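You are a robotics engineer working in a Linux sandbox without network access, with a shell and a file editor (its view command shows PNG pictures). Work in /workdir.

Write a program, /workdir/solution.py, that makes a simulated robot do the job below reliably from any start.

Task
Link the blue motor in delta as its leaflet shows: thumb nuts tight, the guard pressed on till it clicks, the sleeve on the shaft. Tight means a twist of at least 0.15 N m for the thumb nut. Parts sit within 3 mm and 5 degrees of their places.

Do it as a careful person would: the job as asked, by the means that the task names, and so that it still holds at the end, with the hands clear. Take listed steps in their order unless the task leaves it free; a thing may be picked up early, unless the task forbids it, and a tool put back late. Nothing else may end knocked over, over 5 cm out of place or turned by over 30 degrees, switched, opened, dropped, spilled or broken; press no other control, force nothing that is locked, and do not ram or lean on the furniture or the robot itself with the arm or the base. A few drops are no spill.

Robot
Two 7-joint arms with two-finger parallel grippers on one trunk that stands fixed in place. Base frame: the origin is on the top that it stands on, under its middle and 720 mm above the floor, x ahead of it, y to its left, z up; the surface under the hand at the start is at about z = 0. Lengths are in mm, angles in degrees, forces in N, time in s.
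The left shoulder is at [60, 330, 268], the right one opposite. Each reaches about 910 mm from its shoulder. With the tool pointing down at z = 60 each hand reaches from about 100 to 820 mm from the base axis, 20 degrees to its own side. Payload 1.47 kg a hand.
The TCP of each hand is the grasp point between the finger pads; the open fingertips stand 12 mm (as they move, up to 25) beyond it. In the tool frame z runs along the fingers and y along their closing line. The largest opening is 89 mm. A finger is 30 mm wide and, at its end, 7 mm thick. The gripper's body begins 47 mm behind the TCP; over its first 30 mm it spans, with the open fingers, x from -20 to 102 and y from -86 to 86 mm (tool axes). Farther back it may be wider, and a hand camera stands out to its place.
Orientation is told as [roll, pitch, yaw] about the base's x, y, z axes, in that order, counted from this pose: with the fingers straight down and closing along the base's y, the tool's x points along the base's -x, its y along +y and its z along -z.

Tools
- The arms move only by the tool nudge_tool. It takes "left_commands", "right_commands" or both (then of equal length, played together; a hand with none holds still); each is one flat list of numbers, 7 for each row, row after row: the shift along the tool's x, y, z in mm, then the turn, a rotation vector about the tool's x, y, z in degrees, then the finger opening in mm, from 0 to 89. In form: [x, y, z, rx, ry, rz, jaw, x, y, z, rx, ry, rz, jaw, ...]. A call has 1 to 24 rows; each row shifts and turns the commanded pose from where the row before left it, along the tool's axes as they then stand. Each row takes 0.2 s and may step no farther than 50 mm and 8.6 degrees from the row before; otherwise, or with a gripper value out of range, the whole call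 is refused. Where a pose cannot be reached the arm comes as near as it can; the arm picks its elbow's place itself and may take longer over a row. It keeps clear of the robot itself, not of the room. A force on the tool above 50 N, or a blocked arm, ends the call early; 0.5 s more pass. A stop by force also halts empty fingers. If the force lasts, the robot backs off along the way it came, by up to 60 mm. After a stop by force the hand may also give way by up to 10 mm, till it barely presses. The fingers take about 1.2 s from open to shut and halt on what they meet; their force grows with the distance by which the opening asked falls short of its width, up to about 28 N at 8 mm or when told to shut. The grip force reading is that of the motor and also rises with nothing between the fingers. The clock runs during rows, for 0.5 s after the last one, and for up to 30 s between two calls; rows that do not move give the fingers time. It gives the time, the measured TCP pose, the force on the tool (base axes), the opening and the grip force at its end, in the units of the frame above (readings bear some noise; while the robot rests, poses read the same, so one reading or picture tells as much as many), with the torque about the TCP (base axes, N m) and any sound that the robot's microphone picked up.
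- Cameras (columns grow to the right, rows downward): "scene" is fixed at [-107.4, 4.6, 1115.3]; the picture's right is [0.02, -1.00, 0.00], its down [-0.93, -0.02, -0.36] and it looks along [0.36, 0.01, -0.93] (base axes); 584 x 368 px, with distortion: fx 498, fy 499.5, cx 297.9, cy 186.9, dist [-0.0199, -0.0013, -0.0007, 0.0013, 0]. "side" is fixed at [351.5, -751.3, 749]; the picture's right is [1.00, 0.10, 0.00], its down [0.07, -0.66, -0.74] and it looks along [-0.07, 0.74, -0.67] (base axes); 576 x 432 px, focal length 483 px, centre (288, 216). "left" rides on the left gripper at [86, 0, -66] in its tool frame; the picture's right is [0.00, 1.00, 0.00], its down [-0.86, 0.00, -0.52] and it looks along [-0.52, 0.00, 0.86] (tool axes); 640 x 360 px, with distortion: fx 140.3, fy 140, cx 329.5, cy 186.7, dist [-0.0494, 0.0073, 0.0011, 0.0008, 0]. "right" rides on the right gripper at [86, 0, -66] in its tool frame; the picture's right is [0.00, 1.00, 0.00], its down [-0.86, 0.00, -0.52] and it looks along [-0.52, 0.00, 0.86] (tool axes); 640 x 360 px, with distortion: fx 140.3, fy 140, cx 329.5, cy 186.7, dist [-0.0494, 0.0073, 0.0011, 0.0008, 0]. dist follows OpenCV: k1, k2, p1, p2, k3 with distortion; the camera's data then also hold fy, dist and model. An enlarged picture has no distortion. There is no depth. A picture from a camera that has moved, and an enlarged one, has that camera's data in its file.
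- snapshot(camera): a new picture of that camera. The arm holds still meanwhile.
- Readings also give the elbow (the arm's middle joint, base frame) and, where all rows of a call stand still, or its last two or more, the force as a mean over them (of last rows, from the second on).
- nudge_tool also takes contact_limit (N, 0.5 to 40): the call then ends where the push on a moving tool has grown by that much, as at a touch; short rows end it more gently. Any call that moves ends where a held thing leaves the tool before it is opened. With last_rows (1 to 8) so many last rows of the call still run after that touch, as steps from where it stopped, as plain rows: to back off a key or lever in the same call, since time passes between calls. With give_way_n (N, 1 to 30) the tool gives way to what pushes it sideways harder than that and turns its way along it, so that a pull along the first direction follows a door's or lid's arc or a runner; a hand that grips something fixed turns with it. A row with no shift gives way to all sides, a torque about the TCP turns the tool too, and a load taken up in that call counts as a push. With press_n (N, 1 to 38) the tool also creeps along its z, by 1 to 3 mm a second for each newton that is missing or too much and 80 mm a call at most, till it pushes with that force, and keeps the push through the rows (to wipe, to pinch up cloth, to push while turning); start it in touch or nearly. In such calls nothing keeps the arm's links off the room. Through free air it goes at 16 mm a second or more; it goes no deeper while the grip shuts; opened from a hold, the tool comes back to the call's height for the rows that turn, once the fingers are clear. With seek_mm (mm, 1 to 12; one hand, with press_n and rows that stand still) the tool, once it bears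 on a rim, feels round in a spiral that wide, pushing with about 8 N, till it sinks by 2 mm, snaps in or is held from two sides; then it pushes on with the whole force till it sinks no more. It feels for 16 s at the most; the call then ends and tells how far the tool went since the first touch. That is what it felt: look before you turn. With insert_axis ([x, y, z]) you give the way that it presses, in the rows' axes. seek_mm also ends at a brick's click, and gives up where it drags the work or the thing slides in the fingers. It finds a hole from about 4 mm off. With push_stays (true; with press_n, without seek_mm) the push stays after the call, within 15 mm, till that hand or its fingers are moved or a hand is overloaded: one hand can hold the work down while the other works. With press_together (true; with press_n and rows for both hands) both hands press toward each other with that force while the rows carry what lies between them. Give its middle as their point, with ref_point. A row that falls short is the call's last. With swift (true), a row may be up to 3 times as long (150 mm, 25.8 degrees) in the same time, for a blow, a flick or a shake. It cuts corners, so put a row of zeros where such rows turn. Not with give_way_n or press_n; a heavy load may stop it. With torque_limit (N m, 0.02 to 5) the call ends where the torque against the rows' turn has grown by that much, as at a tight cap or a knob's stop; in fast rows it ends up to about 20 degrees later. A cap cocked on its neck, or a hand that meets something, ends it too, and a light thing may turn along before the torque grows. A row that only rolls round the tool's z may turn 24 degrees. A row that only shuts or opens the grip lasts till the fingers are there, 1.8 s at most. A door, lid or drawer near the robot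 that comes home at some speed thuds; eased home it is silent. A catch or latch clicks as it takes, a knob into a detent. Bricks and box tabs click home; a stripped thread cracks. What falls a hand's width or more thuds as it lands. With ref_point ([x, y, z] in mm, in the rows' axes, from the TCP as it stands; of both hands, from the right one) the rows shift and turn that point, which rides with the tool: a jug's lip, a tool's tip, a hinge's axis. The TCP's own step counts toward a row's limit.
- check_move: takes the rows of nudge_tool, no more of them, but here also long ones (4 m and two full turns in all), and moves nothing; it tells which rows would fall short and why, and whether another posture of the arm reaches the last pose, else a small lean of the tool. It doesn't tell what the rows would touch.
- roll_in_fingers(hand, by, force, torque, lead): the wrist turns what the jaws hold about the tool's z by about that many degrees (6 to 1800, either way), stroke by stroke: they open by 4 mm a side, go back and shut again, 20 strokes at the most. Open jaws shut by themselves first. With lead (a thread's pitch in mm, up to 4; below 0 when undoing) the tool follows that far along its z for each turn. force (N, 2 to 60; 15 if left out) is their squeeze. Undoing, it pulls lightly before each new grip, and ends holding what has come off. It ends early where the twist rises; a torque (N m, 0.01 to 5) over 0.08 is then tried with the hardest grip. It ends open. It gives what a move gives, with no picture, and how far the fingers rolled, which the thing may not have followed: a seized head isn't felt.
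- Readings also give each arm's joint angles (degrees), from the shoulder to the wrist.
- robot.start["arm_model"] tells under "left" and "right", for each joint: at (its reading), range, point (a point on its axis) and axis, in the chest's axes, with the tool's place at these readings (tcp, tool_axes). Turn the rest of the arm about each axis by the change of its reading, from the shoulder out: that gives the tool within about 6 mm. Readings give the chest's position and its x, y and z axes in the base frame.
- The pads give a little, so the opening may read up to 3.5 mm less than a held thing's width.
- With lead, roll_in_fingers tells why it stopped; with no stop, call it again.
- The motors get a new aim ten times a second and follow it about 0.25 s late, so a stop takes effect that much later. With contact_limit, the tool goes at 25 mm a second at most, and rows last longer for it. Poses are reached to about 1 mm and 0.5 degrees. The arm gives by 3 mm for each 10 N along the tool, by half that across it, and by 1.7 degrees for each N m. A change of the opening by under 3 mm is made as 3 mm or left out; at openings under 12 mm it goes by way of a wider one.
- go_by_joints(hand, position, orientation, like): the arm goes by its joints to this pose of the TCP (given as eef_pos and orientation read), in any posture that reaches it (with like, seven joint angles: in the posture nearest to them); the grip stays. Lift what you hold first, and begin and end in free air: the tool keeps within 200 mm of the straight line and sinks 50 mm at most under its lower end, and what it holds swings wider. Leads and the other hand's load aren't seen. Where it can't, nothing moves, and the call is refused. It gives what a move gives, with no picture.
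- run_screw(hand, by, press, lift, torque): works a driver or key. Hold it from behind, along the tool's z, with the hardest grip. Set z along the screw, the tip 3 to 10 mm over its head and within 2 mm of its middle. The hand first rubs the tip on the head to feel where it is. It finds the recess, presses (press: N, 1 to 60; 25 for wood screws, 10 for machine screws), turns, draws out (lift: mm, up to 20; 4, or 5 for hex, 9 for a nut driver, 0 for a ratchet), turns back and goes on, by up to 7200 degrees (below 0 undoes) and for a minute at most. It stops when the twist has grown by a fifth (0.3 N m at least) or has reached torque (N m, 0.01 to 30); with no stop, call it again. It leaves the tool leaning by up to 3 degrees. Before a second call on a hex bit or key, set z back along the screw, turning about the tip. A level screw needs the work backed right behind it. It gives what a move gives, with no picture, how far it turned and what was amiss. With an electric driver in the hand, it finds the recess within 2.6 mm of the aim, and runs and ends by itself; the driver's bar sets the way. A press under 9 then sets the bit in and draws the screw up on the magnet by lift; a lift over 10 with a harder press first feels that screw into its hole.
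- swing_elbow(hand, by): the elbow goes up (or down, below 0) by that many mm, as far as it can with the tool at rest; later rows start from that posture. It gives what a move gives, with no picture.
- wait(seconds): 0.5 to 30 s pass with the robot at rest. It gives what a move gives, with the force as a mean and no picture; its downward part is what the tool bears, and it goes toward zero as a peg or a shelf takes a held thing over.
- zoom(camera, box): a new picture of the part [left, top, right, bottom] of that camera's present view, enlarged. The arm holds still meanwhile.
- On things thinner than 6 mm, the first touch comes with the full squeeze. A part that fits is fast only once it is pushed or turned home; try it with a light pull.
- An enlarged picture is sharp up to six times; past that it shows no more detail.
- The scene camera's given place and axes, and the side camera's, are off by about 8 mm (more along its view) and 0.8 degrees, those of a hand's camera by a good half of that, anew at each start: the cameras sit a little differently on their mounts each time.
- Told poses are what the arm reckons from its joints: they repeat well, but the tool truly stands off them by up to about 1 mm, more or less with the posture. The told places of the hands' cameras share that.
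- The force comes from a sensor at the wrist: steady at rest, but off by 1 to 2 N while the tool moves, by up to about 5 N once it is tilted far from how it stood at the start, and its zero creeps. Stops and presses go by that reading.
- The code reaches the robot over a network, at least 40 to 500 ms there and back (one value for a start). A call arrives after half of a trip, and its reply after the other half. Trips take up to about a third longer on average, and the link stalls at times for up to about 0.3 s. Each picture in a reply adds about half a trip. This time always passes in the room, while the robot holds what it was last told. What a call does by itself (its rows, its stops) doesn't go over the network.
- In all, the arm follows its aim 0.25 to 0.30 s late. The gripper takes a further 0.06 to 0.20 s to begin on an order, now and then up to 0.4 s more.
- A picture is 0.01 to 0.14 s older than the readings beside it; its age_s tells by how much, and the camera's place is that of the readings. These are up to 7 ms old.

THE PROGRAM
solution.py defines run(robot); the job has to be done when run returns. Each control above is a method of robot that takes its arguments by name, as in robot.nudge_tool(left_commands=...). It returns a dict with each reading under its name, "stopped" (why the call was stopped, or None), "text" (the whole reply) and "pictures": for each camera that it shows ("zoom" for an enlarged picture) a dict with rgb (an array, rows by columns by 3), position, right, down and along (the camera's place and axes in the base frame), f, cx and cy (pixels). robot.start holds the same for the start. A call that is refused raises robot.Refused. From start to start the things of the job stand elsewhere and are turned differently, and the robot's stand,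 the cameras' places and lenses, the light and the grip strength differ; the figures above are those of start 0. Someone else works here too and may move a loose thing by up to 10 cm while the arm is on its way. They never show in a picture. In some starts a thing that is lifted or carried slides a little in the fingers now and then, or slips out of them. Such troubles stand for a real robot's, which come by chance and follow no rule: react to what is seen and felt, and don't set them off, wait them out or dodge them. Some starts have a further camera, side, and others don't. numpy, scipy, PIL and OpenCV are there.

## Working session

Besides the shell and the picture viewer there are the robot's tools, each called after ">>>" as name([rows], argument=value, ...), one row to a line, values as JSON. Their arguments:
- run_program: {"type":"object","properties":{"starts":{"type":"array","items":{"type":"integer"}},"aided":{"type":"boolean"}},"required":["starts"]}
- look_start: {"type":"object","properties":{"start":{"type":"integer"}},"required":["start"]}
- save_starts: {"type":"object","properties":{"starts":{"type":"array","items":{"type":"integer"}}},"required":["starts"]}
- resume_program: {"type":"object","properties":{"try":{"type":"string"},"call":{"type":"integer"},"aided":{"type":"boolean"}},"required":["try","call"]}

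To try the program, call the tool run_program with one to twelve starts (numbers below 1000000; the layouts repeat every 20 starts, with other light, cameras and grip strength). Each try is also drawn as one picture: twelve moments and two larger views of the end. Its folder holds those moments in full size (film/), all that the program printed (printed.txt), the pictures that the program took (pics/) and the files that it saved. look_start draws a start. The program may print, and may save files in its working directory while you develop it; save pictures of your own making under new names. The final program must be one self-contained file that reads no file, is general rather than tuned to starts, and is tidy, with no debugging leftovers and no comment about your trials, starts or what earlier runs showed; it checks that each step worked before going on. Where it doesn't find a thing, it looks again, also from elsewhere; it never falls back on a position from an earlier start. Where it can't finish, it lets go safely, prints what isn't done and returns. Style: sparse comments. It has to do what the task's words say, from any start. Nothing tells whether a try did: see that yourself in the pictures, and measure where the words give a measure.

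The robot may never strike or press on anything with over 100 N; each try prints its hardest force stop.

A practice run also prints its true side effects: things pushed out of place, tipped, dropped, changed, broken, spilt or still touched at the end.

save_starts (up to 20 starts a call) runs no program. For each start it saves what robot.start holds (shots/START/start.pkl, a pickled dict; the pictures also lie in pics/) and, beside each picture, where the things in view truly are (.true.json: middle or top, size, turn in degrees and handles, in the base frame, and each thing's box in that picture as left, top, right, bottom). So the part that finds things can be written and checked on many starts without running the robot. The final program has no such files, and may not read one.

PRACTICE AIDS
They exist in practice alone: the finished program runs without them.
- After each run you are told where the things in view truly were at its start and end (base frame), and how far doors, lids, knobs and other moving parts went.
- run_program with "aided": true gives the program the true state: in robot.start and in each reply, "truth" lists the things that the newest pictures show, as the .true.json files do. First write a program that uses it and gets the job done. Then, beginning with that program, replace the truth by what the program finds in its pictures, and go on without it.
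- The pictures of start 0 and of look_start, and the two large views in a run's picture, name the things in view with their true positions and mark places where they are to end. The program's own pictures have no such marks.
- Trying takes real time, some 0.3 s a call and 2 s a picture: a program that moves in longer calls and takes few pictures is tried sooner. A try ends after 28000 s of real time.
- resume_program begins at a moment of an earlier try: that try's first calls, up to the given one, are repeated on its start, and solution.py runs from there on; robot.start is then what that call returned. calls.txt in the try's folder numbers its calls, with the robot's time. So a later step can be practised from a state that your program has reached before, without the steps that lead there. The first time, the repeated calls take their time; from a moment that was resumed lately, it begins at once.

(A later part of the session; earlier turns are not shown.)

```bash
cd /workdir; cat src/c_fit.py
```

```text
# ---------------------------------------------------------------- shapes

class Solid:
    """A convex piece of a model, or a flat mark that shows toward `facing`."""

    def __init__(self, points, tone=None, facing=None, hole=False):
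        self.points, self.tone = np.array(points, float), tone
        self.facing, self.hole = facing, hole
        self.planes = None
        if facing is None:
            self.planes = np.unique(ConvexHull(self.points).equations.round(5), axis=0)

    def moved(self, pose):
        facing = None if self.facing is None else pose[:3, :3] @ self.facing
        return Solid(apply(pose, self.points), self.tone, facing, self.hole)

    def distance(self, points):
        return (points @ self.planes[:, :3].T + self.planes[:, 3]).max(-1)

    def entry(self, eye, rays, grow=0.0):
        """The share of each ray at which it enters the solid, infinite if it misses."""
        slopes = rays @ self.planes[:, :3].T
        slopes[np.abs(slopes) < 1e-9] = 1e-9
        cuts = (grow - self.planes[:, :3] @ eye - self.planes[:, 3]) / slopes
        first = np.where(slopes < 0, cuts, -np.inf).max(1)
        return np.where(first < np.where(slopes > 0, cuts, np.inf).min(1), first, np.inf)


def block(low, high, bevel=0.0):
    """The corners of a box, its edges rounded off by the bevel."""
    points = []
    for signs in itertools.product((-1, 1), repeat=3):
        corner = np.where(np.array(signs) > 0, high, low) - bevel * np.array(signs)
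        for way in ((1, 0, 0), (0, 1, 0), (0, 0, 1), (1, 1, 0), (1, 0, 1), (0, 1, 1)):
            points.append(corner + bevel * np.multiply(signs, way) / norm(way))
    return np.unique(points, axis=0)


def lathe(profile, x=0.0, y=0.0, sides=20):
    """The points of a turned body about z, from (radius, height) pairs."""
    return [(x + r * np.cos(a), y + r * np.sin(a), z) for r, z in profile
            for a in np.arange(sides) * 2 * np.pi / sides]


PLATE_Z, BOARD, TABLE = 155.4, -146.0, -155.4
STUDS = [(x, y) for y in (-40, 0, 40) for x in (20, -20)]
PLATE = [Solid(block((-42.9, -59.9, -4.6), (42.9, 59.9, 0), 1.5), 'cream')] + [
    Solid(lathe([(2.7, 0.3), (2.7, 11), (1.7, 12)], x, y), 'brass') for x, y in STUDS]
SHAFT_TIP = shift(0, -129.8, -79) @ turn(X, 90) @ turn(Z, 90)
MOTOR_REAR = (0, 116, -79)
SHAFT = [Solid(lathe([(7, -29), (7, -0.6), (6.4, 0)]), 'steel')]
LINK = [Solid(block((-7.95, -7.35, 1.7), (7.95, 7.35, 10.9), 1.5), 'blue'),
        Solid(block((-27.9, -7, 0), (27.9, 7, 1.7)), 'brass')] + [
    Solid(lathe([(3.1, 0.85)], x), 'brass', way, True) for x in (-20, 20) for way in (Z, -Z)]
NUT = [Solid(lathe([(10.25, 11), (10.25, 23)], sides=24), 'black'),
       Solid(lathe([(7.3, 0), (7.3, 11)]), 'brass'),
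       Solid(lathe([(3.15, 23)]), 'bore', Z), Solid(lathe([(3, 0)]), 'bore', -Z)]
SLEEVE = [Solid(lathe([(10.9, 0), (10.9, 30.8), (9.4, 32.7)]), 'yellow'),
          Solid(lathe([(7, 0)]), 'bore', -Z)]
GUARD = [Solid(lathe([(10.4, 36), (12.7, 56)]), 'black'),
         Solid(block((-46.5, -63.5, 0), (46.5, 63.5, 36)), 'grey'),
         Solid(block((-46.5, -63.5, 36), (46.5, 63.5, 36)), 'grey', Z)]
SHEET = block((0, -210, 0), (190, 210, 0))
SHEET[:, 2] = SHEET[:, 0] * 265 / 190
LEAFLET = [Solid(SHEET, 'cream', Z - X)]


def fingertip(opening):
    return np.interp(opening, (40, 89), (25, 12))


def fingers(opening):
    tip = fingertip(opening)
    pad = block((-15, opening / 2, tip - 55), (15, opening / 2 + 7, tip))
    back = block((-9, opening / 2, tip - 70), (9, opening / 2 + 14, tip - 9))
    return [Solid(part * (1, side, 1)) for part in (pad, back) for side in (-1, 1)]


# ---------------------------------------------------------------- fitting shapes to pictures

# How the log of red, green and blue changes from a tone out to its surroundings.
CONTRAST = {'black': (0.6, 0.5, 0.4), 'bore': (0.5, 0.5, 0.5), 'blue': (0.9, 0.2, -0.8),
            'brass': (-0.45, -0.45, 0.9), 'yellow': (-0.45, -0.55, 1.0), 'grey': (1.0, 0, -1.0),
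            'cream': (-0.9, -0.4, 0), 'steel': (0.5, 0, -0.5)}
FREE = (20, 20, 20, 30, 30, 30)
LEVEL = (20, 20, 0, 0, 0, 30)


def blockers_of(view, scene):
    blockers = list(scene)
    if view.arm:
        blockers.append((fingers(view.jaw), view.tool))
    return blockers


def blocked(points, view, blockers):
    hidden = np.zeros(len(points), bool)
    for solids, pose in blockers:
        eye, local = apply(inv(pose), view.pose[:3, 3]), apply(inv(pose), points)
        for solid in solids:
            if solid.planes is not None:
                hidden |= solid.entry(eye, local - eye, 0.8) < 1
    return hidden


def outline(model, pose, view, blockers):
    """Visible points on the model's outlines, with their outward normals in the picture."""
    to_camera = inv(view.pose) @ pose
    eye = inv(to_camera)[:3, 3]
    points, normals, contrasts = [], [], []
    for solid in model:
        if solid.facing is not None and (eye - solid.points[0]) @ solid.facing < 0:
            continue
        uv = view.pixels(apply(to_camera, solid.points))
        a = cv2.convexHull(uv.astype(np.float32), returnPoints=False).ravel()
        b = np.roll(a, -1)
        sides = uv[b] - uv[a]
        lengths = norm(sides, axis=1) + 1e-9
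        ends = np.cumsum(lengths)
        count = int(np.clip(ends[-1] / 4, 6, 150))
        along = (np.arange(count) + 0.5) * ends[-1] / count
        k = np.searchsorted(ends, along)
        share = ((ends[k] - along) / lengths[k])[:, None]
        points.append(share * solid.points[a[k]] + (1 - share) * solid.points[b[k]])
        normals.append(sides[k, ::-1] * (1, -1) / lengths[k, None] * (-1 if solid.hole else 1))
        contrasts.append(np.tile(CONTRAST[solid.tone], (count, 1)))
    points, normals, contrasts = (np.concatenate(a) for a in (points, normals, contrasts))
    seen = view.shows(view.pixels(apply(to_camera, points)), 4)
    seen &= ~blocked(apply(pose, points), view, blockers)
    for solid in model:
        if solid.planes is not None:
            seen &= solid.entry(eye, points - eye, -0.8 if len(model) == 1 else -0.25) > 0.99
    return points[seen], normals[seen], contrasts[seen]


def find_edges(view, uv, normals, contrasts, reach):
    """How far along each normal the likeliest edge lies, in pixels, and its strength."""
    step = max(0.7, reach / 12)
    count = int(reach / step) + 3
    offsets = np.arange(-count, count + 1) * step
    lines = uv[:, None] + offsets[:, None] * normals[:, None]
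    aside = normals[:, None, ::-1] * (1.3, -1.3)
    colours = (view.sample(lines - aside) + view.sample(lines) + view.sample(lines + aside)) / 3
    slopes = (colours[:, 2:] - colours[:, :-2]) / (2 * min(step, 1.5))
    level = ndimage.uniform_filter1d(colours, max(3, int(6 / step) | 1), 1)[:, 1:-1]
    slopes /= level + 12
    strength = np.maximum((slopes * contrasts[:, None]).sum(-1), 0) + 0.35 * norm(slopes, axis=-1)
    offsets = offsets[1:-1]
    peak = (strength[:, 1:-1] >= strength[:, 2:]) & (strength[:, 1:-1] >= strength[:, :-2])
    near = np.exp(-(offsets[1:-1] / reach) ** 2)
    rows, best = np.arange(len(uv)), (strength[:, 1:-1] * peak * near).argmax(1) + 1
    before, top, after = (strength[rows, best + k] for k in (-1, 0, 1))
    fine = np.clip(0.5 * (before - after) / (before - 2 * top + after - 1e-9), -0.5, 0.5)
    return offsets[best] + fine * step, top * peak[rows, best - 1]


def match(model, pose, view, blockers, reach):
    """Outline points with the edge found for each: points, pixels, normals, misses, trust."""
    points, normals, contrasts = outline(model, pose, view, blockers)
    uv = view.project(apply(pose, points))
    if len(points) == 0:
        return points, uv, normals, np.zeros(0), np.zeros(0)
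    misses, strength = find_edges(view, uv, normals, contrasts, reach)
    trust = np.clip((strength - 0.015) / 0.035, 0, 1)
    return points, uv + misses[:, None] * normals, normals, misses, trust


def fit(model, pose, views, leeway=FREE, reaches=(4, 2, 1, 0.5), axes=np.eye(3), scene=()):
    """Moves the model onto the edges in the views.

    leeway gives the likely shift (mm) and turn (degrees) about the axes; reaches the
    distances (mm) at which edges are looked for, round by round.
    """
    middle = np.concatenate([solid.points for solid in model]).mean(0)
    blockers = [blockers_of(view, scene) for view in views]
    moved = np.zeros(6)
    for reach in reaches:
        centre, slopes, misses, trusts = apply(pose, middle), [], [], []
        for view, hiding in zip(views, blockers):
            pixels = max(2.0, reach * view.scale(centre))
            points, _, normals, miss, trust = match(model, pose, view, hiding, pixels)
            points = apply(pose, points)
            local = apply(inv(view.pose), points)
            pull = normals * view.focal / local[:, 2:]
            pull = np.c_[pull, -(pull * local[:, :2]).sum(1) / local[:, 2]] @ view.pose[:3, :3].T
            slopes.append(np.c_[pull @ axes, np.radians(np.cross(points - centre, pull)) @ axes]
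                          / pixels)
            misses.append(miss / pixels)
            trusts.append(trust)
        slopes, misses, trusts = (np.concatenate(a) for a in (slopes, misses, trusts))
        step, stiff = np.zeros(6), 0.5 / (np.array(leeway) + 1e-3) ** 2 / max(reach, 0.5) ** 2
        for width in (0.7, 0.4, 0.3):
            weighted = slopes.T * trusts / (1 + ((misses - slopes @ step) / width) ** 2) ** 2
            step = np.linalg.solve(weighted @ slopes + np.diag(stiff),
                                   weighted @ misses - stiff * moved)
        moved += step
        pose = frame(centre + axes @ step[:3]) @ turn(axes @ step[3:]) @ frame(-centre) @ pose
    return pose


def support(model, pose, view, scene=()):
    """The share of the model's visible outline that has an edge under it."""
    *_, misses, trust = match(model, pose, view, blockers_of(view, scene), 3.0)
    return (trust / (1 + (misses / 1.3) ** 4)).sum() / (len(trust) + 3)


def slide(model, pose, view, radius, level=False, scene=(), count=3):
    """The best few poses, with scores, from shifting the model about in the picture."""
    points, normals, contrasts = outline(model, pose, view, blockers_of(view, scene))
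    if len(points) < 10:
        return [(0.0, pose)]
    every = len(points) // 120 + 1
    points, normals, contrasts = apply(pose, points[::every]), normals[::every], contrasts[::every]
    centre = points.mean(0)
    scale, cells = view.scale(centre), int(np.clip(radius * 1.1, 6, 16))
    step = radius * scale / cells
    shifts = np.stack(np.meshgrid(*[np.arange(-cells, cells + 1) * step] * 2), -1)
    uv = view.project(points)[:, None] + shifts.reshape(-1, 2)
    across = max(0.8 * step, 1.5) * normals[:, None]
    change = np.log((view.sample(uv + across) + 12) / (view.sample(uv - across) + 12))
    score = np.clip((change * contrasts[:, None]).sum(-1), -0.15, 0.3).mean(0) / 0.3
    if model[0].tone in ('black', 'blue', 'yellow'):
        heart = model[0].points.mean(0)
        inner = view.project(apply(pose, heart + 0.7 * (model[0].points[::3] - heart)))
        inner = view.sample(inner[:, None] + shifts.reshape(-1, 2))
        score += 0.3 * has_tone(model[0].tone, inner).mean(0)
    score = score.reshape(shifts.shape[:2])
    peaks = np.argwhere(score == ndimage.maximum_filter(score, 3))
    found = []
    for i, j in sorted(peaks, key=lambda ij: -score[tuple(ij)])[:count]:
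        way = view.pose[:3, :2] @ shifts[i, j] / scale
        if level:
            way = view.at_height(view.project(centre + way), centre[2]) - centre
        found.append((score[i, j], frame(way) @ pose))
    return found


def track(model, pose, view, radius, leeway=FREE, axes=np.eye(3), scene=()):
    """The model's pose within about that radius of the one given, and its support."""
    reaches = [reach for reach in (5, 3) if reach < radius / 2] + [2, 1.5, 1, 0.5]
    found = []
    for _, guess in [(0, pose)] + slide(model, pose, view, radius, leeway[2] < 1, scene):
        guess = fit(model, guess, [view], leeway, reaches, axes, scene)
        found.append((guess, support(model, guess, view, scene)))
    return max(found, key=lambda pair: pair[1])


def adjust_mount(sightings, mount):
    """The camera's mount and the plate's pose that explain sightings from several sides."""
    matches = [(view, *match(PLATE, pose, view, blockers_of(view, ()), 2.5))
               for view, pose in sightings]

    def poses(x):
        return mount @ frame(x[:3]) @ turn(x[3:6]), frame(x[6:9]) @ turn(Z, x[9])

    def misses(x):
        camera, plate = poses(x)
        out = [x[:3] / 10, x[3:6] * 2]
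        for view, points, edges, normals, _, trust in matches:
            uv = view.pixels(apply(inv(view.tool @ camera) @ plate, points))
            out.append(((uv - edges) * normals).sum(1) * trust)
        return np.concatenate(out)

    first = sightings[0][1]
    start = [0] * 6 + [*first[:3, 3], heading(first[:3, 0])]
    result = least_squares(misses, least_squares(misses, start).x, loss='soft_l1', f_scale=0.5)
    return *poses(result.x), np.median(np.abs(result.fun))


# ---------------------------------------------------------------- telling the parts

def spins(step, *leans, full=360):
    return [turn(Z, yaw) @ lean for lean in leans for yaw in range(0, full, step)]


MODELS = {'link': LINK, 'nut': NUT, 'guard': GUARD, 'sleeve': SLEEVE}
ENDS = [np.eye(4), turn(X, 180)]
RESTS = {'link': spins(15, *ENDS, full=180) + spins(15, turn(X, 90)),
         'nut': ENDS + spins(30, turn(Y, 90)),
         'guard': spins(10, np.eye(4), full=180),
         'sleeve': ENDS + spins(30, turn(Y, 90))}
LEANS = {'link': spins(20, turn(Y, 15), turn(X, 30)), 'nut': spins(45, turn(Y, 60), turn(Y, 120)),
         'guard': [], 'sleeve': []}
SPOTS = {'dark': ((-0.4, -0.4, -0.2), 6, 21, 0.14, ('nut', 'guard')),
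         'blue': ((-1, 0, 1), 3, 16, 0.3, ('link',)),
         'yellow': ((0.4, 0.6, -1), 5, 23, 0.3, ('sleeve', 'nut'))}


@functools.lru_cache
def corners(kind):
    return np.concatenate([solid.points for solid in MODELS[kind]])


def middle(kind, pose):
    return apply(pose, (corners(kind).min(0) + corners(kind).max(0)) / 2)


def resting(kind, pose, floor):
    """The pose in which a part let go like that comes to lie."""
    up = pose[2, :3]
    ups = [Z * 1.2, -Z] + ([Y, -Y] if kind == 'link' else [unit(up * (1, 1, 0) + 1e-6 * X)])
    level = swing(pose[:3, :3] @ max(ups, key=lambda way: way @ up), Z) @ frame(axes=pose[:3, :3])
    over = (middle(kind, pose) - middle(kind, level)) * (1, 1, 0)
    return frame(over + (floor - apply(level, corners(kind))[:, 2].min()) * Z) @ level


def spots(view, centre, radius, pitch=1.5):
    """Dark, blue and yellow patches of a part's size, near a point and at its height."""
    steps = np.arange(-radius - 24, radius + 24, pitch)
    grid = centre + np.stack(np.meshgrid(steps, steps, [0], indexing='ij'), -1)[:, :, 0]
    uv = view.project(grid)
    logs = np.log(view.sample(uv) + 10)
    inside = view.shows(uv, 2) & (norm(grid - centre, axis=-1) < radius)
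    found = []
    for name, (weights, core, ring, least, _) in SPOTS.items():
        feature = ndimage.gaussian_filter(logs @ weights, 1.5 / pitch)
        around = [np.roll(feature, np.round(ring / pitch * np.array([np.cos(a), np.sin(a)]))
                          .astype(int), (0, 1)) for a in np.arange(16) * np.pi / 8]
        score = ndimage.gaussian_filter(feature, core / pitch / 1.4) - np.sort(around, 0)[11]
        peaks = (score == ndimage.maximum_filter(score, int(20 / pitch))) & (score > least) & inside
        found += [(score[i, j] / least, name, grid[i, j]) for i, j in np.argwhere(peaks)]
    found.sort(key=lambda spot: -spot[0])
    return [spot[1:] for spot in found
            if not blocked(spot[2][None], view, blockers_of(view, ()))[0]]


def has_tone(tone, rgb):
    red, green, blue = np.moveaxis(rgb + 4, -1, 0)
    pale = rgb.min(-1) + 12 > 0.7 * rgb.max(-1)
    golden = (blue < 0.53 * green) | (green > 0.84 * red) & (blue < 0.8 * green) & (green > 170)
    return {'black': pale & (green < 125), 'grey': pale, 'blue': blue > 1.35 * red,
            'brass': golden, 'yellow': golden}[tone]


def agreement(model, pose, view, scene=()):
    """The share of the model's visible face that has its colour, piece by piece."""
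    solids = [solid for solid in model if solid.planes is not None]
    eye, shares, counts = apply(inv(pose), view.pose[:3, 3]), [], []
    for solid in solids:
        centre = solid.points.mean(0)
        points = np.concatenate([centre + share * (solid.points - centre)
                                 for share in np.arange(0.25, 0.9, 0.15)])
        entries = np.array([other.entry(eye, points - eye, 0 if other is solid else 0.7)
                            for other in solids])
        points = apply(pose, points[entries.argmin(0) == solids.index(solid)])
        uv = view.project(points)
        uv = uv[view.shows(uv) & ~blocked(points, view, blockers_of(view, scene))]
        if len(uv):
            shares.append(has_tone(solid.tone, view.sample(uv[None])).mean())
            counts.append(len(uv) / len(solid.points) * (1 if solid is solids[0] else 0.5))
    return np.average(shares, weights=counts) if counts else 0.0


def merit(kind, pose, view, scene=()):
    model = MODELS[kind]
    return support(model, pose, view, scene) * (0.3 + 0.7 * agreement(model, pose, view, scene))


def identify(kind, view, uv, floor, scene=()):
    """The best pose, and its merit, of such a part near that pixel, lying on that height."""
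    model = MODELS[kind]
    heart = model[0].points.mean(0)
    guesses, found = [], []
    for number, lean in enumerate(RESTS[kind] + LEANS[kind]):
        height = floor + apply(lean, heart)[2] - apply(lean, corners(kind))[:, 2].min()
        pose = frame(view.at_height(uv, height)) @ lean @ frame(-heart)
        score, pose = slide(model, pose, view, 9, True, scene, 1)[0]
        guesses.append((score, pose, number >= len(RESTS[kind])))
    guesses.sort(key=lambda guess: -guess[0])
    for leaning, count in ((False, 5), (True, 3)):
        for pose in [guess[1] for guess in guesses if guess[2] == leaning][:count]:
            tilt = 15 * leaning
            pose = fit(model, pose, [view], (20, 20, 4, tilt, tilt, 30), (4, 3, 2, 1.5, 1, 1, 0.5),
                       scene=scene)
            found.append((pose, merit(kind, pose, view, scene) - 0.05 * leaning))
    return max(found, key=lambda pair: pair[1])
```

```bash
cd /workdir; cat src/d_arm.py src/e_room.py
```

```text
# ---------------------------------------------------------------- arms

MOUNT = frame((86, 0, -66.7), np.c_[Y, [-0.856, 0, -0.517], [-0.517, 0, 0.856]])
WRIST = (0, 0, -247)
GIVE = np.array([0.15, 0.15, 0.3])
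TRAVEL_Z = 280


class Arm:
    """One arm; `pose` is where its tool reads to be, `aim` where it is commanded."""

    def __init__(self, robot, name):
        self.robot, self.name = robot, name
        self.side = 1 if name == 'left' else -1
        self.shoulder = np.array([60, 330 * self.side, 268.0])
        self.mount, self.white = MOUNT, np.ones(3, np.float32)
        self.lens = View(robot.start['pictures'][name])
        self.read(robot.start)
        self.aim, self.jaw, self.rest = self.pose, self.opening, self.force
        self.adrift = self.touching = self.parked = False
        self.grasp = None

    def read(self, reply):
        def reading(key):
            return np.array(reply[f'{self.name}_{key}'], float)
        axes = Rotation.from_euler('xyz', reading('orientation'), degrees=True).as_matrix()
        self.pose = frame(reading('eef_pos'), axes @ np.diag([-1, 1, -1]))
        self.force, self.twist = reading('force'), reading('ft_torque')[2]
        self.elbow = reading('elbow')
        self.opening, self.wound = float(reading('opening')), self.side * reading('joint angles')[6]
        self.stopped, self.heard = reply.get('stopped'), str(reply.get('heard') or '')

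    def commands(self, rows):
        return {f'{self.name}_commands': [float(value) for row in rows for value in row]}

    def rows(self, way, step=48, degrees=8.4):
        rows, pose = [], self.aim
        for goal in way:
            change = inv(pose) @ goal
            count = int(max(norm(change[:3, 3]) / step, norm(rotvec(change)) / degrees) + 0.999)
            stride, spin = (goal - pose)[:3, 3] / max(count, 1), rotvec(change) / max(count, 1)
            for _ in range(count):
                rows.append([*(pose[:3, :3].T @ stride), *spin, self.jaw])
                pose = frame(stride) @ pose @ turn(spin)
        return rows or [[0] * 6 + [self.jaw]]

    def play(self, rows, **options):
        """Runs rows and keeps track of the commanded pose; false if they were cut short."""
        for first in range(0, len(rows), 24):
            chunk = rows[first:first + 24]
            self.read(self.robot.nudge_tool(**self.commands(chunk), **options))
            for row in chunk:
                self.aim = self.aim @ frame(row[:3]) @ turn(row[3:6])
            miss = inv(self.aim) @ self.pose
            load = self.pose[:3, :3].T @ (self.force - self.rest)
            if self.stopped or 'press_n' in options:
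                self.aim, self.adrift = self.pose @ frame(-GIVE * load), True
            elif norm(load) < 4 or not self.touching:
                gain = 1 if self.adrift or norm(miss[:3, 3]) > 3 else 0.3
                self.aim = self.aim @ frame(gain * miss[:3, 3]) @ turn(rotvec(miss), gain)
                self.adrift = False
            if self.stopped:
                return False
            if not self.touching:
                self.rest = self.force
        return True

    def move(self, *way, step=48, **options):
        return self.play(self.rows(way, step), **options)

    def touch(self, goal, limit=6, step=3):
        """Goes slowly and stops at a touch; true if it got there."""
        self.touching = True
        return self.move(goal, step=step, contact_limit=limit)

    def press(self, way, force, seconds=1, **options):
        self.touching = True
        axis = [float(value) for value in self.pose[:3, :3].T @ way]
        self.play([[0] * 6 + [self.jaw]] * (5 * seconds), press_n=force, insert_axis=axis, **options)

    def ease(self):
        """Takes the push off without moving what is touched."""
        if gap(self.aim, self.pose) > 1.2:
            self.move(self.pose, step=4)

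    def leave(self, *way):
        done = self.move(*way, step=20)
        self.touching, self.rest = False, self.force
        return done

    def grip(self, jaw):
        self.jaw = jaw
        return self.play([[0] * 6 + [jaw]])

    def roll(self, degrees, rate=24, sink=0.0, **options):
        count = max(1, int(abs(degrees) / rate + 0.99))
        return self.play([[0, 0, sink / count, 0, 0, degrees / count, self.jaw]] * count, **options)

    def raise_elbow(self):
        aside = unit(np.cross(apply(self.pose, WRIST) - self.shoulder, Z))
        if abs((self.elbow - self.shoulder) @ aside) > 70 or self.elbow[2] < 400:
            try:
                self.read(self.robot.swing_elbow(hand=self.name, by=300))
            except self.robot.Refused:
                return
            self.aim, self.adrift = self.pose, True

    def holds(self, width):
        return width - 5 < self.opening < width + 4

    def reaches(self, way):
        try:
            reply = self.robot.check_move(**self.commands(self.rows(way, 1000, 170)))
        except self.robot.Refused:
            return False
        return not reply.get(f'{self.name} hand would fall short')

    def winding(self, pose):
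        """The camera's bearing from the way out of the shoulder; the wrist ends near 180."""
        return wrap(bearing(pose) - heading(pose[:3, 3] - self.shoulder))

    def comfort(self, pose):
        """A rough cost of going to that pose, infinite where it is out of reach."""
        stretch = norm(apply(pose, WRIST) - self.shoulder)
        if not 185 < stretch < 730:
            return np.inf
        away = norm(rotvec(inv(self.pose) @ pose)) + gap(self.pose, pose) / 4
        beyond = max(0, -self.side * pose[1, 3] - 40)
        return (max(0, 270 - stretch) + max(0, stretch - 600) + beyond) / 150 + stretch / 3000 \
            + (self.winding(pose) / 170) ** 4 + 0.25 * away / (away + 40) + 0.2 * self.parked

    def crossing(self, goal, height):
        """A way from over the tool to over the goal, round the shoulder, in the wrist's range."""
        wound = self.wound + wrap(self.winding(self.aim) - self.wound)
        unwind = self.winding(goal) - wound
        ends = [np.array([*pose[:2, 3], max(pose[2, 3], height)]) for pose in (self.aim, goal)]
        least = min(280, *(norm((end - self.shoulder)[:2]) for end in ends))
        leans = [rotvec(swing(-Z, pose[:3, 2])) for pose in (self.aim, goal)]
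        way = []
        for t in np.linspace(0, 1, int(max(abs(unwind) / 48, norm(ends[1] - ends[0]) / 140)) + 2):
            out = ends[0] + t * (ends[1] - ends[0]) - self.shoulder
            out[:2] *= max(1, least / norm(out[:2]))
            way.append(frame(self.shoulder + out) @ turn(leans[0] + t * (leans[1] - leans[0]))
                       @ pointing_down((0, 0, 0), heading(out) + wound + t * unwind))
        return way

    def zoom(self, point, span):
        """A picture of about that many mm from top to bottom round the point."""
        local = apply(inv(self.pose @ self.mount), point)
        size = np.array(self.lens.rgb.shape[1::-1])
        half = size / np.clip(size[1] * norm(local) / self.lens.focal[1] / span, 1.5, 6) / 2
        centre = np.clip(self.lens.pixels(local), half, size - half)
        box = [int(round(edge)) for edge in (*(centre - half), *(centre + half))]
        reply = self.robot.zoom(camera=self.name, box=box)
        return View(reply['pictures']['zoom'], self, self.pose)


# ---------------------------------------------------------------- room for the hand

MOTOR = [Solid(apply(turn(X, -90), lathe([(20, -100), (50, -91), (66, -74), (69, -60), (69, 100),
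                                          (55, 112), (20, 116)], y=79, sides=16))),
         Solid(block((-48, -65, -60), (48, 65, -4))),
         Solid(block((-69, -62, BOARD), (69, 62, BOARD + 16))),
         SHAFT[0].moved(SHAFT_TIP)]
GROUND = [Solid(block((-125, -380, TABLE - 20), (135, 360, BOARD))),
          Solid(block((-900, -1200, TABLE - 300), (900, 1200, TABLE)))]
WALL = [Solid(block((350, -1200, TABLE), (450, 1200, 900)))]
BASES = [Solid(lathe([(64, 0), (64, 16), (46, 150), (46, 220)], 60, y, 12)) for y in (-330, 330)]
MAST = [Solid(lathe([(46, 0), (46, 87)], sides=12)), Solid(block((-130, -25, 87), (72, 25, 107))),
        Solid(lathe([(22, 107)], -3, sides=8) + lathe([(22, 700)], -145, sides=8))]
STAND = [Solid(np.r_[SHEET, SHEET * (1, 1, 0)] * (1, 1.05, 1))]
ANY_STAND = [Solid(STAND[0].points * (1, 4, 1))]


def lattice(*axes):
    return np.array(list(itertools.product(*axes)), float)


@functools.lru_cache
def finger_points(opening):
    half, tip = opening / 2, fingertip(opening)
    points = np.r_[lattice((-13, -6.5, 0, 6.5, 13), (half, half + 7), [tip]),
                   lattice((-15, 15), (half, half + 7), tip - np.array([2, 9, 16, 26])),
                   lattice((-9, 0, 9), [half + 14], tip - np.array([9, 20]))]
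    return np.r_[points, points * (1, -1, 1)]


@functools.lru_cache
def hand_points(opening):
    """Points on the finger links, the gripper's body, its boxes and the wrist."""
    half, tip, knuckle = opening / 2, fingertip(opening), 54 + 0.36 * opening
    parts = [lattice((-15, 15), [half + 7], [tip - 38]), lattice((-13, 13), [half + 18], [tip - 45]),
             lattice((-9, 9), [half + 32], [tip - 60]), lattice((-7, 7), [knuckle], (-43, -50)),
             lattice((-55, -40), (0, 16), (-82, -100, -120))]
    parts += [lattice([x], (0, 12), [z]) for x, z in
              ((75, -77), (95, -66), (103, -76), (111, -87), (91, -99), (60, -102))]
    for z in (-48, -65, -82, -100, -125, -150):
        back, front, side = (np.interp(z, (-150, -48), ends)
                             for ends in ((-36, -20), (37, 30), (47, 53)))
        parts.append([(x, y, z) for x, y in ((back, 0), (back, 18), (back, 36), (-15, side),
                                             (0, side), (15, side), (front - 5, 42), (front, 30),
                                             (front, 15), (front, 0))])
    points = np.concatenate(parts)
    wrist = lathe([(52, -165), (44, -200), (44, -250), (40, -295)], sides=12)
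    return np.unique(np.r_[points, points * (1, -1, 1), wrist], axis=0)


def sweep(points, poses, step=20):
    """The points at every stage of a way through the poses."""
    stages = [poses[0]]
    for start, goal in zip(poses, poses[1:]):
        spin = rotvec(inv(start) @ goal)
        for t in np.linspace(0, 1, int(max(gap(start, goal) / step, norm(spin) / 12)) + 2)[1:]:
            stages.append(frame(t * (goal - start)[:3, 3]) @ start @ turn(spin, t))
    return np.array([apply(stage, points) for stage in stages])


class Room:
    """What the hand has to keep clear of, from (solids, pose, margin) triples."""

    def __init__(self, obstacles):
        self.planes, bounds = [], []
        for solids, pose, margin in obstacles:
            for solid in solids:
                if solid.planes is not None:
                    self.planes.append(solid.planes @ inv(pose) - (0, 0, 0, margin))
                    points = apply(pose, solid.points)
                    bounds.append((points.min(0) - margin, points.max(0) + margin))
        self.low, self.high = np.array(bounds).transpose(1, 0, 2)

    def clearance(self, points, most=20.0):
        flat = points.reshape(-1, 3)
        room, low, high = np.full(len(flat), float(most)), self.low - most, self.high + most
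        for k in np.flatnonzero(((low < flat.max(0)) & (high > flat.min(0))).all(1)):
            near, planes = ((flat > low[k]) & (flat < high[k])).all(1), self.planes[k]
            room[near] = np.minimum(room[near], (flat[near] @ planes[:, :3].T + planes[:, 3]).max(1))
        return room.reshape(points.shape[:-1])

    def crowding(self, points, least=4):
        """The cost of how near each set of hand points comes to things."""
        room = self.clearance(points).min(-1)
        return np.where(room < least, np.inf, np.maximum(0, 16 - room) ** 2 / 100)

    def strain(self, arm, tool):
        """The cost of the arm's posture, infinite if its forearm would be in the way."""
        wrist, z = apply(tool, WRIST), tool[:3, 2]
        back = (arm.shoulder - wrist) * (1, 1, 0)
        joint = wrist + 76 * unit(back - z * (back @ z) + 1e-3 * Z)
        forearm = joint + np.outer((0, 0.2, 0.4), arm.shoulder + 250 * Z - joint)
        return arm.comfort(tool) if self.clearance(forearm, 70).min() > 60 else np.inf

    def passage(self, way, opening, least=4):
        """The cost of taking the hand along that way."""
        if self.clearance(sweep(finger_points(opening), way, 8), 3).min() < 0.3:
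            return np.inf
        return self.crowding(sweep(hand_points(opening), way), least).max()


# ---------------------------------------------------------------- ways to hold a part

class Hold:
    """Two faces to close on: their normal, their distance, and points midway between them."""

    def __init__(self, axis, width, patch, depth, price=0.0, seats=True, avoid=()):
        self.axis, self.width, self.patch, self.depth = axis, width, patch, depth
        self.price, self.seats, self.avoid = price, seats, avoid
        self.opening = round(width + 10)


def across(yaw):
    return apply(turn(Z, yaw), Y)


def round_holds(width, low, high, depth):
    patch = lattice([0], [0], np.linspace(low, high, 9))
    return [Hold(across(yaw), width, patch, depth) for yaw in range(0, 180, 15)]


FACE = lattice(np.linspace(-6, 6, 5), [0], np.linspace(4, 9.5, 4))
HOLDS = {
    'link': [Hold(Y, 14.8, FACE, 4.2)]
    + [Hold(across(yaw), width, apply(turn(Z, yaw), FACE), 3.7, price, False, LINK[1:2])
       for yaw, width, price in ((90, 16, 0), (20, 18.5, 1), (45, 20.5, 1), (70, 19, 1),
                                 (-20, 18.5, 1), (-45, 20.5, 1), (-70, 19, 1))]
    + [Hold(X, 56, lattice([0], np.linspace(-6, 6, 9), [0.85]), 5, 1, False)],
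    'nut': round_holds(20.5, 12, 22, 6)
    + [Hold(Z, 23, np.array(lathe([(5, 11.5)], sides=8)), 6, 0.3, False)],
    'sleeve': round_holds(21.8, 16, 30, 5)
    + [Hold(Z, 32.7, np.array(lathe([(5, 16.3)], sides=8)), 6, 0.3, False)],
    'guard': round_holds(25.7, 47, 56, 10.5)}
# The angles from upright at which a part may be let go: the work left then, and the longest drop.
RELEASES = {'link': {0: (1, 5), 20: (1.4, 4), 40: (1.9, 3), 90: (4, 2)},
            'nut': {0: (1, 2), 90: (3.5, 8), 180: (7, 1)},
            'sleeve': {90: (1, 2), 0: (3, 1), 180: (3, 1)},
            'guard': {0: (1, 2)}}
STEEPEST = {'link': 37, 'nut': 42, 'sleeve': 27, 'guard': 8}
SYMMETRY = {'link': 180, 'nut': 30, 'sleeve': 15, 'guard': 180}


class Part:
    def __init__(self, kind, pose):
        self.kind, self.model, self.failures = kind, MODELS[kind], 0
        self.put(pose)

    def put(self, pose):
        if self.kind in ('nut', 'sleeve'):
            pose = pose @ turn(Z, heading(pose[2, :2]))
        self.pose, self.centre = pose, middle(self.kind, pose)
        self.tilt = angle(pose[:3, 2], Z)


class Grasp:
    """A tool pose round a part; `held` is the part's pose in the tool once the jaws are shut."""

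    def __init__(self, arm, part, hold, tool):
        self.arm, self.part, self.kind, self.hold, self.tool = arm, part, part.kind, hold, tool
        self.hover = frame(60 * unit(Z - tool[:3, 2])) @ tool
        self.found = inv(tool) @ part.pose
        axis, centre = self.found[:3, :3] @ hold.axis, apply(self.found, hold.patch.mean(0))
        self.held = frame(centre * (1, 0, 1)) @ swing(axis, Y * np.sign(axis[1])) \
            @ frame(-centre) @ self.found


def hand_axes(part, hold):
    """Ways to turn the tool to the hold, each as (cost, axes before the lean, lean)."""
    true = part.pose[:3, :3] @ hold.axis
    if abs(true[2]) > (0.6 if part.kind == 'link' or part.tilt < 45 else 0.3):
        return
    for skew in (0, -10, 10, -20, 20) if part.kind != 'guard' else (0,):
        y = apply(turn(unit(np.cross(true, Z)), skew), true)
        z = unit(y * y[2] - Z)
        axes = np.c_[np.cross(y, z), y, z]
        square = heading(-part.pose[:3, 2] @ axes[:, ::-2])
        leans = [0, -12, 12, -24, 24, -35, 35, -45, 45, -52, 52, -58, 58]
        for lean, way in itertools.product(leans + [square] * bool(2 < abs(square) < 55), (1, -1)):
            cost = hold.price + (skew / 10) ** 2 + abs(y[2]) + abs(lean) / 45
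            yield cost, axes * (way, way, 1), lean * way


def place_pads(part, hold, axes, room):
    """The tool pose with these axes that covers the hold best, and its cost."""
    tip, centre = fingertip(hold.width), apply(part.pose, hold.patch.mean(0))
    hand = hand_points(hold.opening) @ axes.T
    if room.clearance(centre - (tip - hold.depth) * axes[:, 2] + hand, 0).min() < -9:
        return None, np.inf
    offsets = lattice((0, -4, 4, -8, 8, -12, 12), [0], tip - hold.depth + np.arange(-1.5, 4, 1.5))
    origins = (centre - offsets @ axes.T)[:, None]
    patch = (apply(part.pose, hold.patch) - origins) @ axes
    cover = np.clip(np.minimum(14.5 - np.abs(patch[..., 0]), tip - patch[..., 2]) / 2.5, 0, 1).mean(1)
    pads = origins + np.r_[finger_points(hold.opening), finger_points(hold.width + 2)] @ axes.T
    spare = room.clearance(pads, 3).min(1)
    for solid in hold.avoid:
        spare = np.minimum(spare, solid.distance(apply(inv(part.pose), pads)).min(1) + 0.3)
    costs = 3 * (1 - cover) + 0.25 * np.maximum(0, 2.4 - spare) + 0.02 * np.abs(offsets[:, 0]) \
        + 0.05 * np.abs(offsets[:, 2] - tip + hold.depth)
    costs[(spare < 0.9) | (cover < 0.45)] = np.inf
    left = costs < np.inf
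    if left.any():
        costs[left] += room.crowding(origins[left] + hand)
    return frame(origins[costs.argmin(), 0], axes), costs.min()


def releases(grasp):
    """Ways to let the part go on a floor at z = 0, cheapest first, as (cost, tool pose)."""
    down = pointing_down((0, 0, 0), 0)
    axes = (down @ grasp.held)[:3, :3]
    aside = Y if grasp.kind == 'link' else unit((axes[2] + 0.2 * axes[0]) * (1, 1, 0) + 1e-6 * X)
    found = []
    for tilt, (left, drop) in RELEASES[grasp.kind].items():
        for signed in np.radians(sorted({tilt, wrap(-tilt)})):
            tool = swing(axes @ (Z * np.cos(signed) + aside * np.sin(signed)), Z) @ down
            tool = shift(z=-apply(tool @ grasp.held, corners(grasp.kind))[:, 2].min()) @ tool
            lift = max(0, 1 - apply(tool, finger_points(grasp.hold.opening))[:, 2].min())
            body = apply(tool, hand_points(grasp.hold.opening))[:, 2].min() + lift
            if tool[2, 2] < -0.48 and lift <= drop and body > 8:
                found.append((left + 0.15 * lift + 0.3 * (1 + tool[2, 2]), shift(z=lift) @ tool))
    return sorted(found, key=lambda way: way[0])


def seatings(grasp, seat, room, least=3):
    """Tool poses that bring the held part to its seat, cheapest first, as (cost, tool pose)."""
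    found = []
    if not grasp.hold.seats or grasp.kind == 'sleeve' and grasp.arm.side > 0:
        return found
    for yaw in range(0, 360, SYMMETRY[grasp.kind]):
        tool = seat @ turn(Z, yaw) @ inv(grasp.held)
        lean = angle(tool[:3, 2], -Z)
        if lean < STEEPEST[grasp.kind]:
            way = [tool, frame(30 * seat[:3, 2]) @ tool]
            cost = room.strain(grasp.arm, tool) + lean / 90 + 3 * abs(tool[2, 1]) \
                + room.passage(way, round(grasp.hold.width + 6), least) / 2
            found += [(cost, tool)] * bool(cost < np.inf)
    return sorted(found, key=lambda way: way[0])


def pusher(point, way, lean):
    """The tool pose at which the shut fingertips push that way on the point."""
    return pointing_down(point, heading(-way)) @ turn(Y, -lean) @ shift(14, 0, -24)


def grasps(arms, parts, seat, room_for):
    """All workable grasps of these parts, cheapest first; each is worked out only in its turn."""
    queue, count = [], itertools.count()

    def later(cost, step, *arguments):
        if cost < np.inf:
            heapq.heappush(queue, (cost, next(count), step, arguments))

    def turn_hand(cost, part):
        room = room_for(part)
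        for hold in HOLDS[part.kind]:
            for extra, axes, lean in hand_axes(part, hold):
                later(cost + extra, set_pads, part, hold, axes, lean, room)

    def set_pads(cost, part, hold, axes, lean, room):
        tool, extra = place_pads(part, hold, axes @ turn(Y, lean)[:3, :3], room)
        for arm in arms * bool(extra < np.inf):
            later(cost + extra + room.strain(arm, tool), foresee,
                  Grasp(arm, part, hold, tool), room)

    def foresee(cost, grasp, room):
        way = [grasp.tool, grasp.hover, shift(z=100) @ grasp.hover]
        cost += room.passage(way, grasp.hold.opening) / 2
        if cost < np.inf:
            ways = seatings(grasp, seat, room, 8) + [(left + 2, 0) for left, _ in releases(grasp)]
            later(cost + min((way[0] for way in ways), default=np.inf), None, grasp)

    for rank, part in enumerate(parts):
        later(0.5 * rank + 2 * part.failures, turn_hand, part)
    while queue:
        cost, _, step, arguments = heapq.heappop(queue)
        if step:
            step(cost, *arguments)
        else:
            yield cost, arguments[0]
```

```bash
cd /workdir; cat src/f_bench.py
```

```text
# ---------------------------------------------------------------- moving and looking

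class Unfinished(Exception):
    pass


# Looks at the plate that calibrate a hand's camera: bearing, pitch, roll and distance.
CALIBRATION = ((110, 0, 0, 120), (50, 25, 0, 90), (0, -20, 0, 85), (-50, 0, 20, 85),
               (-110, 0, 0, 70))
# Places to look down from, in the motor's frame; the first six cover the board.
LOOKOUTS = [(0, 320), (0, -320), (-135, 90), (135, 90), (-135, -130), (135, -130)] \
    + list(itertools.product((-200, 40, 250), (-540, -330, 330, 540))) + [(-250, 60)]


class Bench:
    """What is known of the things on the bench, and the arms' moves and looks among them."""

    def __init__(self, robot):
        self.robot = robot
        self.arms = [Arm(robot, 'left'), Arm(robot, 'right')]
        self.parts, self.assembly, self.overviews = [], list(PLATE), []
        self.wanted = set(MODELS)
        self.set_motor((300, 0, PLATE_Z))

    def set_motor(self, position):
        self.motor = frame(position)
        self.leaflet = (ANY_STAND, self.motor @ shift(172, 0, TABLE), 4)

    def fixtures(self):
        return [(BASES, np.eye(4), 22), (MAST, np.eye(4), 3), (MOTOR + WALL, self.motor, 0),
                self.leaflet]

    def loose(self, but=None):
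        return [(part.model, part.pose, 1) for part in self.parts if part is not but]

    def room(self, but=None):
        cradle = 4.2 if but and but.kind == 'sleeve' else 0
        return Room(self.fixtures() + self.loose(but)
                    + [(self.assembly, self.motor, 0), (GROUND, self.motor, cradle)])

    def go(self, arm, goal, then=()):
        """Takes the tool there by the lowest clear way; false if it did not arrive."""
        for other in self.arms:
            if other is not arm and not other.parked:
                self.park(other)
        return self.travel(arm, goal, then)

    def travel(self, arm, goal, then=(), heights=(0, 130, 225, TRAVEL_Z)):
        room, opening = self.room(), round(max(arm.opening, arm.jaw))
        points = np.r_[hand_points(opening), finger_points(opening)]
        if arm.grasp:
            points = np.r_[points, apply(arm.grasp.held, corners(arm.grasp.kind))]
        if gap(arm.aim, goal) < 12 and norm(rotvec(inv(arm.aim) @ goal)) < 10:
            return arm.reaches([goal, *then]) and arm.move(goal)
        arm.raise_elbow()
        for height in heights:
            way = arm.crossing(goal, height)
            if height < TRAVEL_Z and room.clearance(sweep(points, way), 30).min() < 25:
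                continue
            if not arm.reaches([*way, goal, *then]):
                continue
            drops = np.linspace(0, gap(way[-1], goal), 25)
            near = room.clearance(apply(way[-1], points) - drops[:, None, None] * Z).min(1) < 16
            arm.parked = False
            if not near.any():
                return arm.move(*way, goal)
            above = shift(z=-drops[max(0, near.argmax() - 1)]) @ way[-1]
            if not arm.move(*way, above):
                return False
            if arm.move(goal, contact_limit=8):
                return True
            arm.leave(above)
            return False
        return False

    def park(self, arm):
        rest = pointing_down((150, 600 * arm.side, TRAVEL_Z + 10), 20 * arm.side)
        if not self.travel(arm, rest, heights=(TRAVEL_Z, 225, 130)):
            self.travel(arm, pointing_down((330, 250 * arm.side, TRAVEL_Z), 0))
            self.travel(arm, rest, heights=[TRAVEL_Z])
        arm.raise_elbow()
        arm.parked = True

    def nearest_arms(self, point):
        return sorted(self.arms, key=lambda arm: abs(norm((point - arm.shoulder)[:2]) - 380))

    def get_ready(self):
        """Finds the motor, calibrates both cameras on its plate and surveys the board."""
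        place = find_plate([View(picture) for picture in self.robot.start['pictures'].values()])
        for arm in self.arms:
            arm.move(frame((*arm.aim[:2, 3], TRAVEL_Z + 10), arm.aim[:3, :3]))
        for arm, lookout in zip(self.arms, LOOKOUTS):
            for attempt in range(4):
                if place is not None and self.calibrate(arm, place):
                    break
                place = self.seek_motor(attempt)
            else:
                raise Unfinished('the motor was not found')
            place = self.motor[:3, 3]
            self.look_from(lookout, [arm])

    def seek_motor(self, attempt):
        arm = self.arms[attempt % 2]
        self.set_motor((350, 0, PLATE_Z))
        self.go(arm, pointing_down((250, (100 + 60 * attempt) * arm.side, 300), 90 * arm.side))
        views = [View(self.robot.snapshot(camera=arm.name)['pictures'][arm.name])]
        self.park(arm)
        return find_plate(views + [View(self.robot.snapshot(camera='scene')['pictures']['scene'])])

    def calibrate(self, arm, place):
        if not self.overviews:
            self.set_motor(place)
        views, out = [], heading(place - arm.shoulder)
        for yaw, pitch, roll, distance in CALIBRATION[::arm.side]:
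            if self.go(arm, pointing_down(place, out - yaw) @ turn(Y, pitch) @ turn(X, roll)
                       @ shift(-25, 0, -distance)):
                views.append(arm.zoom(place, 1.1 * (distance + 90)))
        plate, sightings = frame(place), []
        for radius in (30, 8):
            found = [(view, *track(PLATE, plate, view, radius)) for view in views]
            sightings = [(view, pose) for view, pose, share in found if share > 0.6]
            if len(sightings) < 2:
                return False
            arm.mount, plate, _ = adjust_mount(sightings, arm.mount)
        if len(sightings) < 3:
            return False
        self.motor = plate
        face = apply(plate, [lattice((-8, 0, 8), range(-50, 51, 5), [0])])
        cream = np.median([view.sample(view.project(face)) for view, _ in sightings], (0, 1, 2))
        tint = arm.white * cream / (1, 0.9, 0.76)
        arm.white = np.float32(tint / tint.mean())
        return True

    def find_leaflet(self):
        scene, found = [(MOTOR, self.motor)], []
        for y in range(-200, 201, 25):
            pose = fit(LEAFLET, self.motor @ shift(172, y, TABLE), self.overviews,
                       (30, 30, 0, 0, 0, 8), (20, 14, 10, 6, 4, 2, 2), scene=scene)
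            found.append((np.mean([support(LEAFLET, pose, view, scene)
                                   for view in self.overviews]), pose))
        share, pose = max(found, key=lambda pair: pair[0])
        if share > 0.35:
            self.leaflet = (STAND, pose, 4)

    def look_from(self, lookout, arms=None):
        point = apply(self.motor, (*lookout, BOARD + 10))
        x, y = np.clip(point[0], 170, self.motor[0, 3] + 170), np.clip(point[1], -640, 640)
        for arm in arms or self.nearest_arms(point):
            arm.jaw = 89
            tool = pointing_down((x, y - 86 * arm.side, TRAVEL_Z + 5), 90 * arm.side)
            tool[0, 3] += 130 * (norm((tool[:3, 3] - arm.shoulder)[:2]) < 200)
            if self.go(arm, tool):
                centre = point - 60 * arm.side * Y
                view = arm.zoom(centre, 440)
                if len(self.overviews) < 2:
                    self.overviews.append(view)
                    self.find_leaflet()
                self.notice(view, centre, 300)
                return

    def search(self, wanted, lookouts):
        """Looks from place to place till the wanted numbers of parts are known."""
        for lookout in [*lookouts, None]:
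            if all(sum(part.kind == kind and part.failures < 4 for part in self.parts) >= count
                   for kind, count in wanted.items()):
                return True
            if lookout is not None:
                self.look_from(lookout)
        return False

    def notice(self, view, centre, radius):
        """Takes a closer look at each unexplained spot of the view and notes what it is."""
        for name, point in spots(view, centre, radius)[:25]:
            under = view.at_height(view.project(point), point[2] - 12)
            known = [(solids, pose) for solids, pose, _ in self.loose()]
            known.append((self.assembly[len(PLATE):], self.motor))
            fixed = [(solids, pose) for solids, pose, _ in self.fixtures()]
            kinds = [kind for kind in SPOTS[name][-1] if kind in self.wanted]
            if not kinds or blocked(point[None], view, fixed)[0] \
                    or blocked(under[None], view, known)[0]:
                continue
            close = view.arm.zoom(point, 150)
            found = [(kind, *self.examine(kind, close, point)) for kind in kinds]
            kind, pose, worth = max(found, key=lambda entry: entry[2])
            if worth > 0.48 and all(norm(middle(kind, pose) - part.centre) > 14
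                                    for part in self.parts):
                self.parts.append(Part(kind, pose))

    def floors(self, point):
        """The heights on which a part near that point may lie."""
        local = apply(inv(self.motor), point)
        edge = min(local[0] + 125, 135 - local[0], local[1] + 380, 360 - local[1])
        if local[2] > -30:
            heights = [0, 11]
        else:
            heights = [BOARD] * bool(edge > -30) + [TABLE] * bool(edge < 30)
        return self.motor[2, 3] + np.array(heights)

    def examine(self, kind, view, point, guess=None):
        """The pose and merit of such a part near that point, set down on what bears it."""
        scene, floors = [(MOTOR, self.motor), (self.assembly, self.motor)], self.floors(point)
        found = [identify(kind, view, view.project(point), floor, scene) for floor in floors]
        if guess is not None:
            pose, _ = track(MODELS[kind], guess, view, 10, scene=scene)
            found.append((pose, merit(kind, pose, view, scene) - 0.05))
        pose, worth = max(found, key=lambda pair: pair[1])
        gaps = floors - apply(pose, corners(kind))[:, 2].min()
        rise, ray = gaps[np.abs(gaps).argmin()], middle(kind, pose) - view.pose[:3, 3]
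        if abs(rise) < (4.7 if point[2] < 100 else 0):
            pose = frame(ray * rise / ray[2]) @ pose
        return pose, worth

    def recheck(self, arm, part):
        """Measures the part from close by; if it has gone, looks round and returns false."""
        heart = apply(part.pose, part.model[0].points.mean(0))
        view = arm.zoom(part.centre, 210 if part.kind == 'guard' else 90)
        pose, worth = self.examine(part.kind, view, heart, part.pose)
        if worth > 0.5:
            part.put(pose)
            return True
        self.parts.remove(part)
        self.go(arm, shift(z=max(0, 200 - arm.aim[2, 3])) @ arm.aim)
        self.notice(arm.zoom(part.centre, 330), part.centre, 170)
        for other in self.parts:
            other.failures += (part.failures + 1) * (norm(other.centre - part.centre) < 14)
        return False

    def sight_motor(self, arm):
        """Measures the plate anew, which has some play; false if it does not show."""
        scene = [(arm.grasp.part.model, arm.pose @ arm.grasp.held)] if arm.grasp else []
        view = arm.zoom(self.motor[:3, 3], 165)
        for radius in (5, 25):
            pose, share = track(self.assembly, self.motor, view, radius, (9, 9, 2, 0, 0, 4),
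                                scene=scene)
            if share > 0.55:
                self.motor = pose
                return True
        return False

    def look_at_plate(self, arms):
        for arm in arms:
            place = apply(self.motor, (0, 0, 95))
            for yaw in (0, 60, -60):
                tool = pointing_down(place, heading(place - arm.shoulder) + yaw) @ shift(-30)
                if self.go(arm, tool) and self.sight_motor(arm):
                    return arm
        raise Unfinished('the terminal plate does not show')

    def sight_held(self, arm):
        """Measures how the part lies in the fingers; false if they no longer hold it."""
        grasp = arm.grasp
        if arm.opening < 9:
            return False
        view = arm.zoom(middle(grasp.kind, arm.pose @ grasp.held),
                        210 if grasp.kind == 'guard' else 75)
        model, axes = grasp.part.model, arm.pose[:3, :3]
        grip = apply(grasp.held, grasp.hold.patch.mean(0))
        leeway = (6, 0.3, 6, 1, 10, 8 if grasp.kind == 'guard' or not grasp.hold.seats else 1)
        guesses = [grasp.held] + [frame(grip) @ turn(Y, pitch) @ frame(-grip) @ grasp.held
                                  for pitch in (-12, 12, -28, 28)] + [grasp.found]
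        best = 0.5
        for guess in guesses:
            pose, share = track(model, arm.pose @ guess, view, 9, leeway, axes)
            if share > best:
                best, grasp.held = share + 0.03, inv(arm.pose) @ pose
            if best > 0.83:
                break
        return True
```

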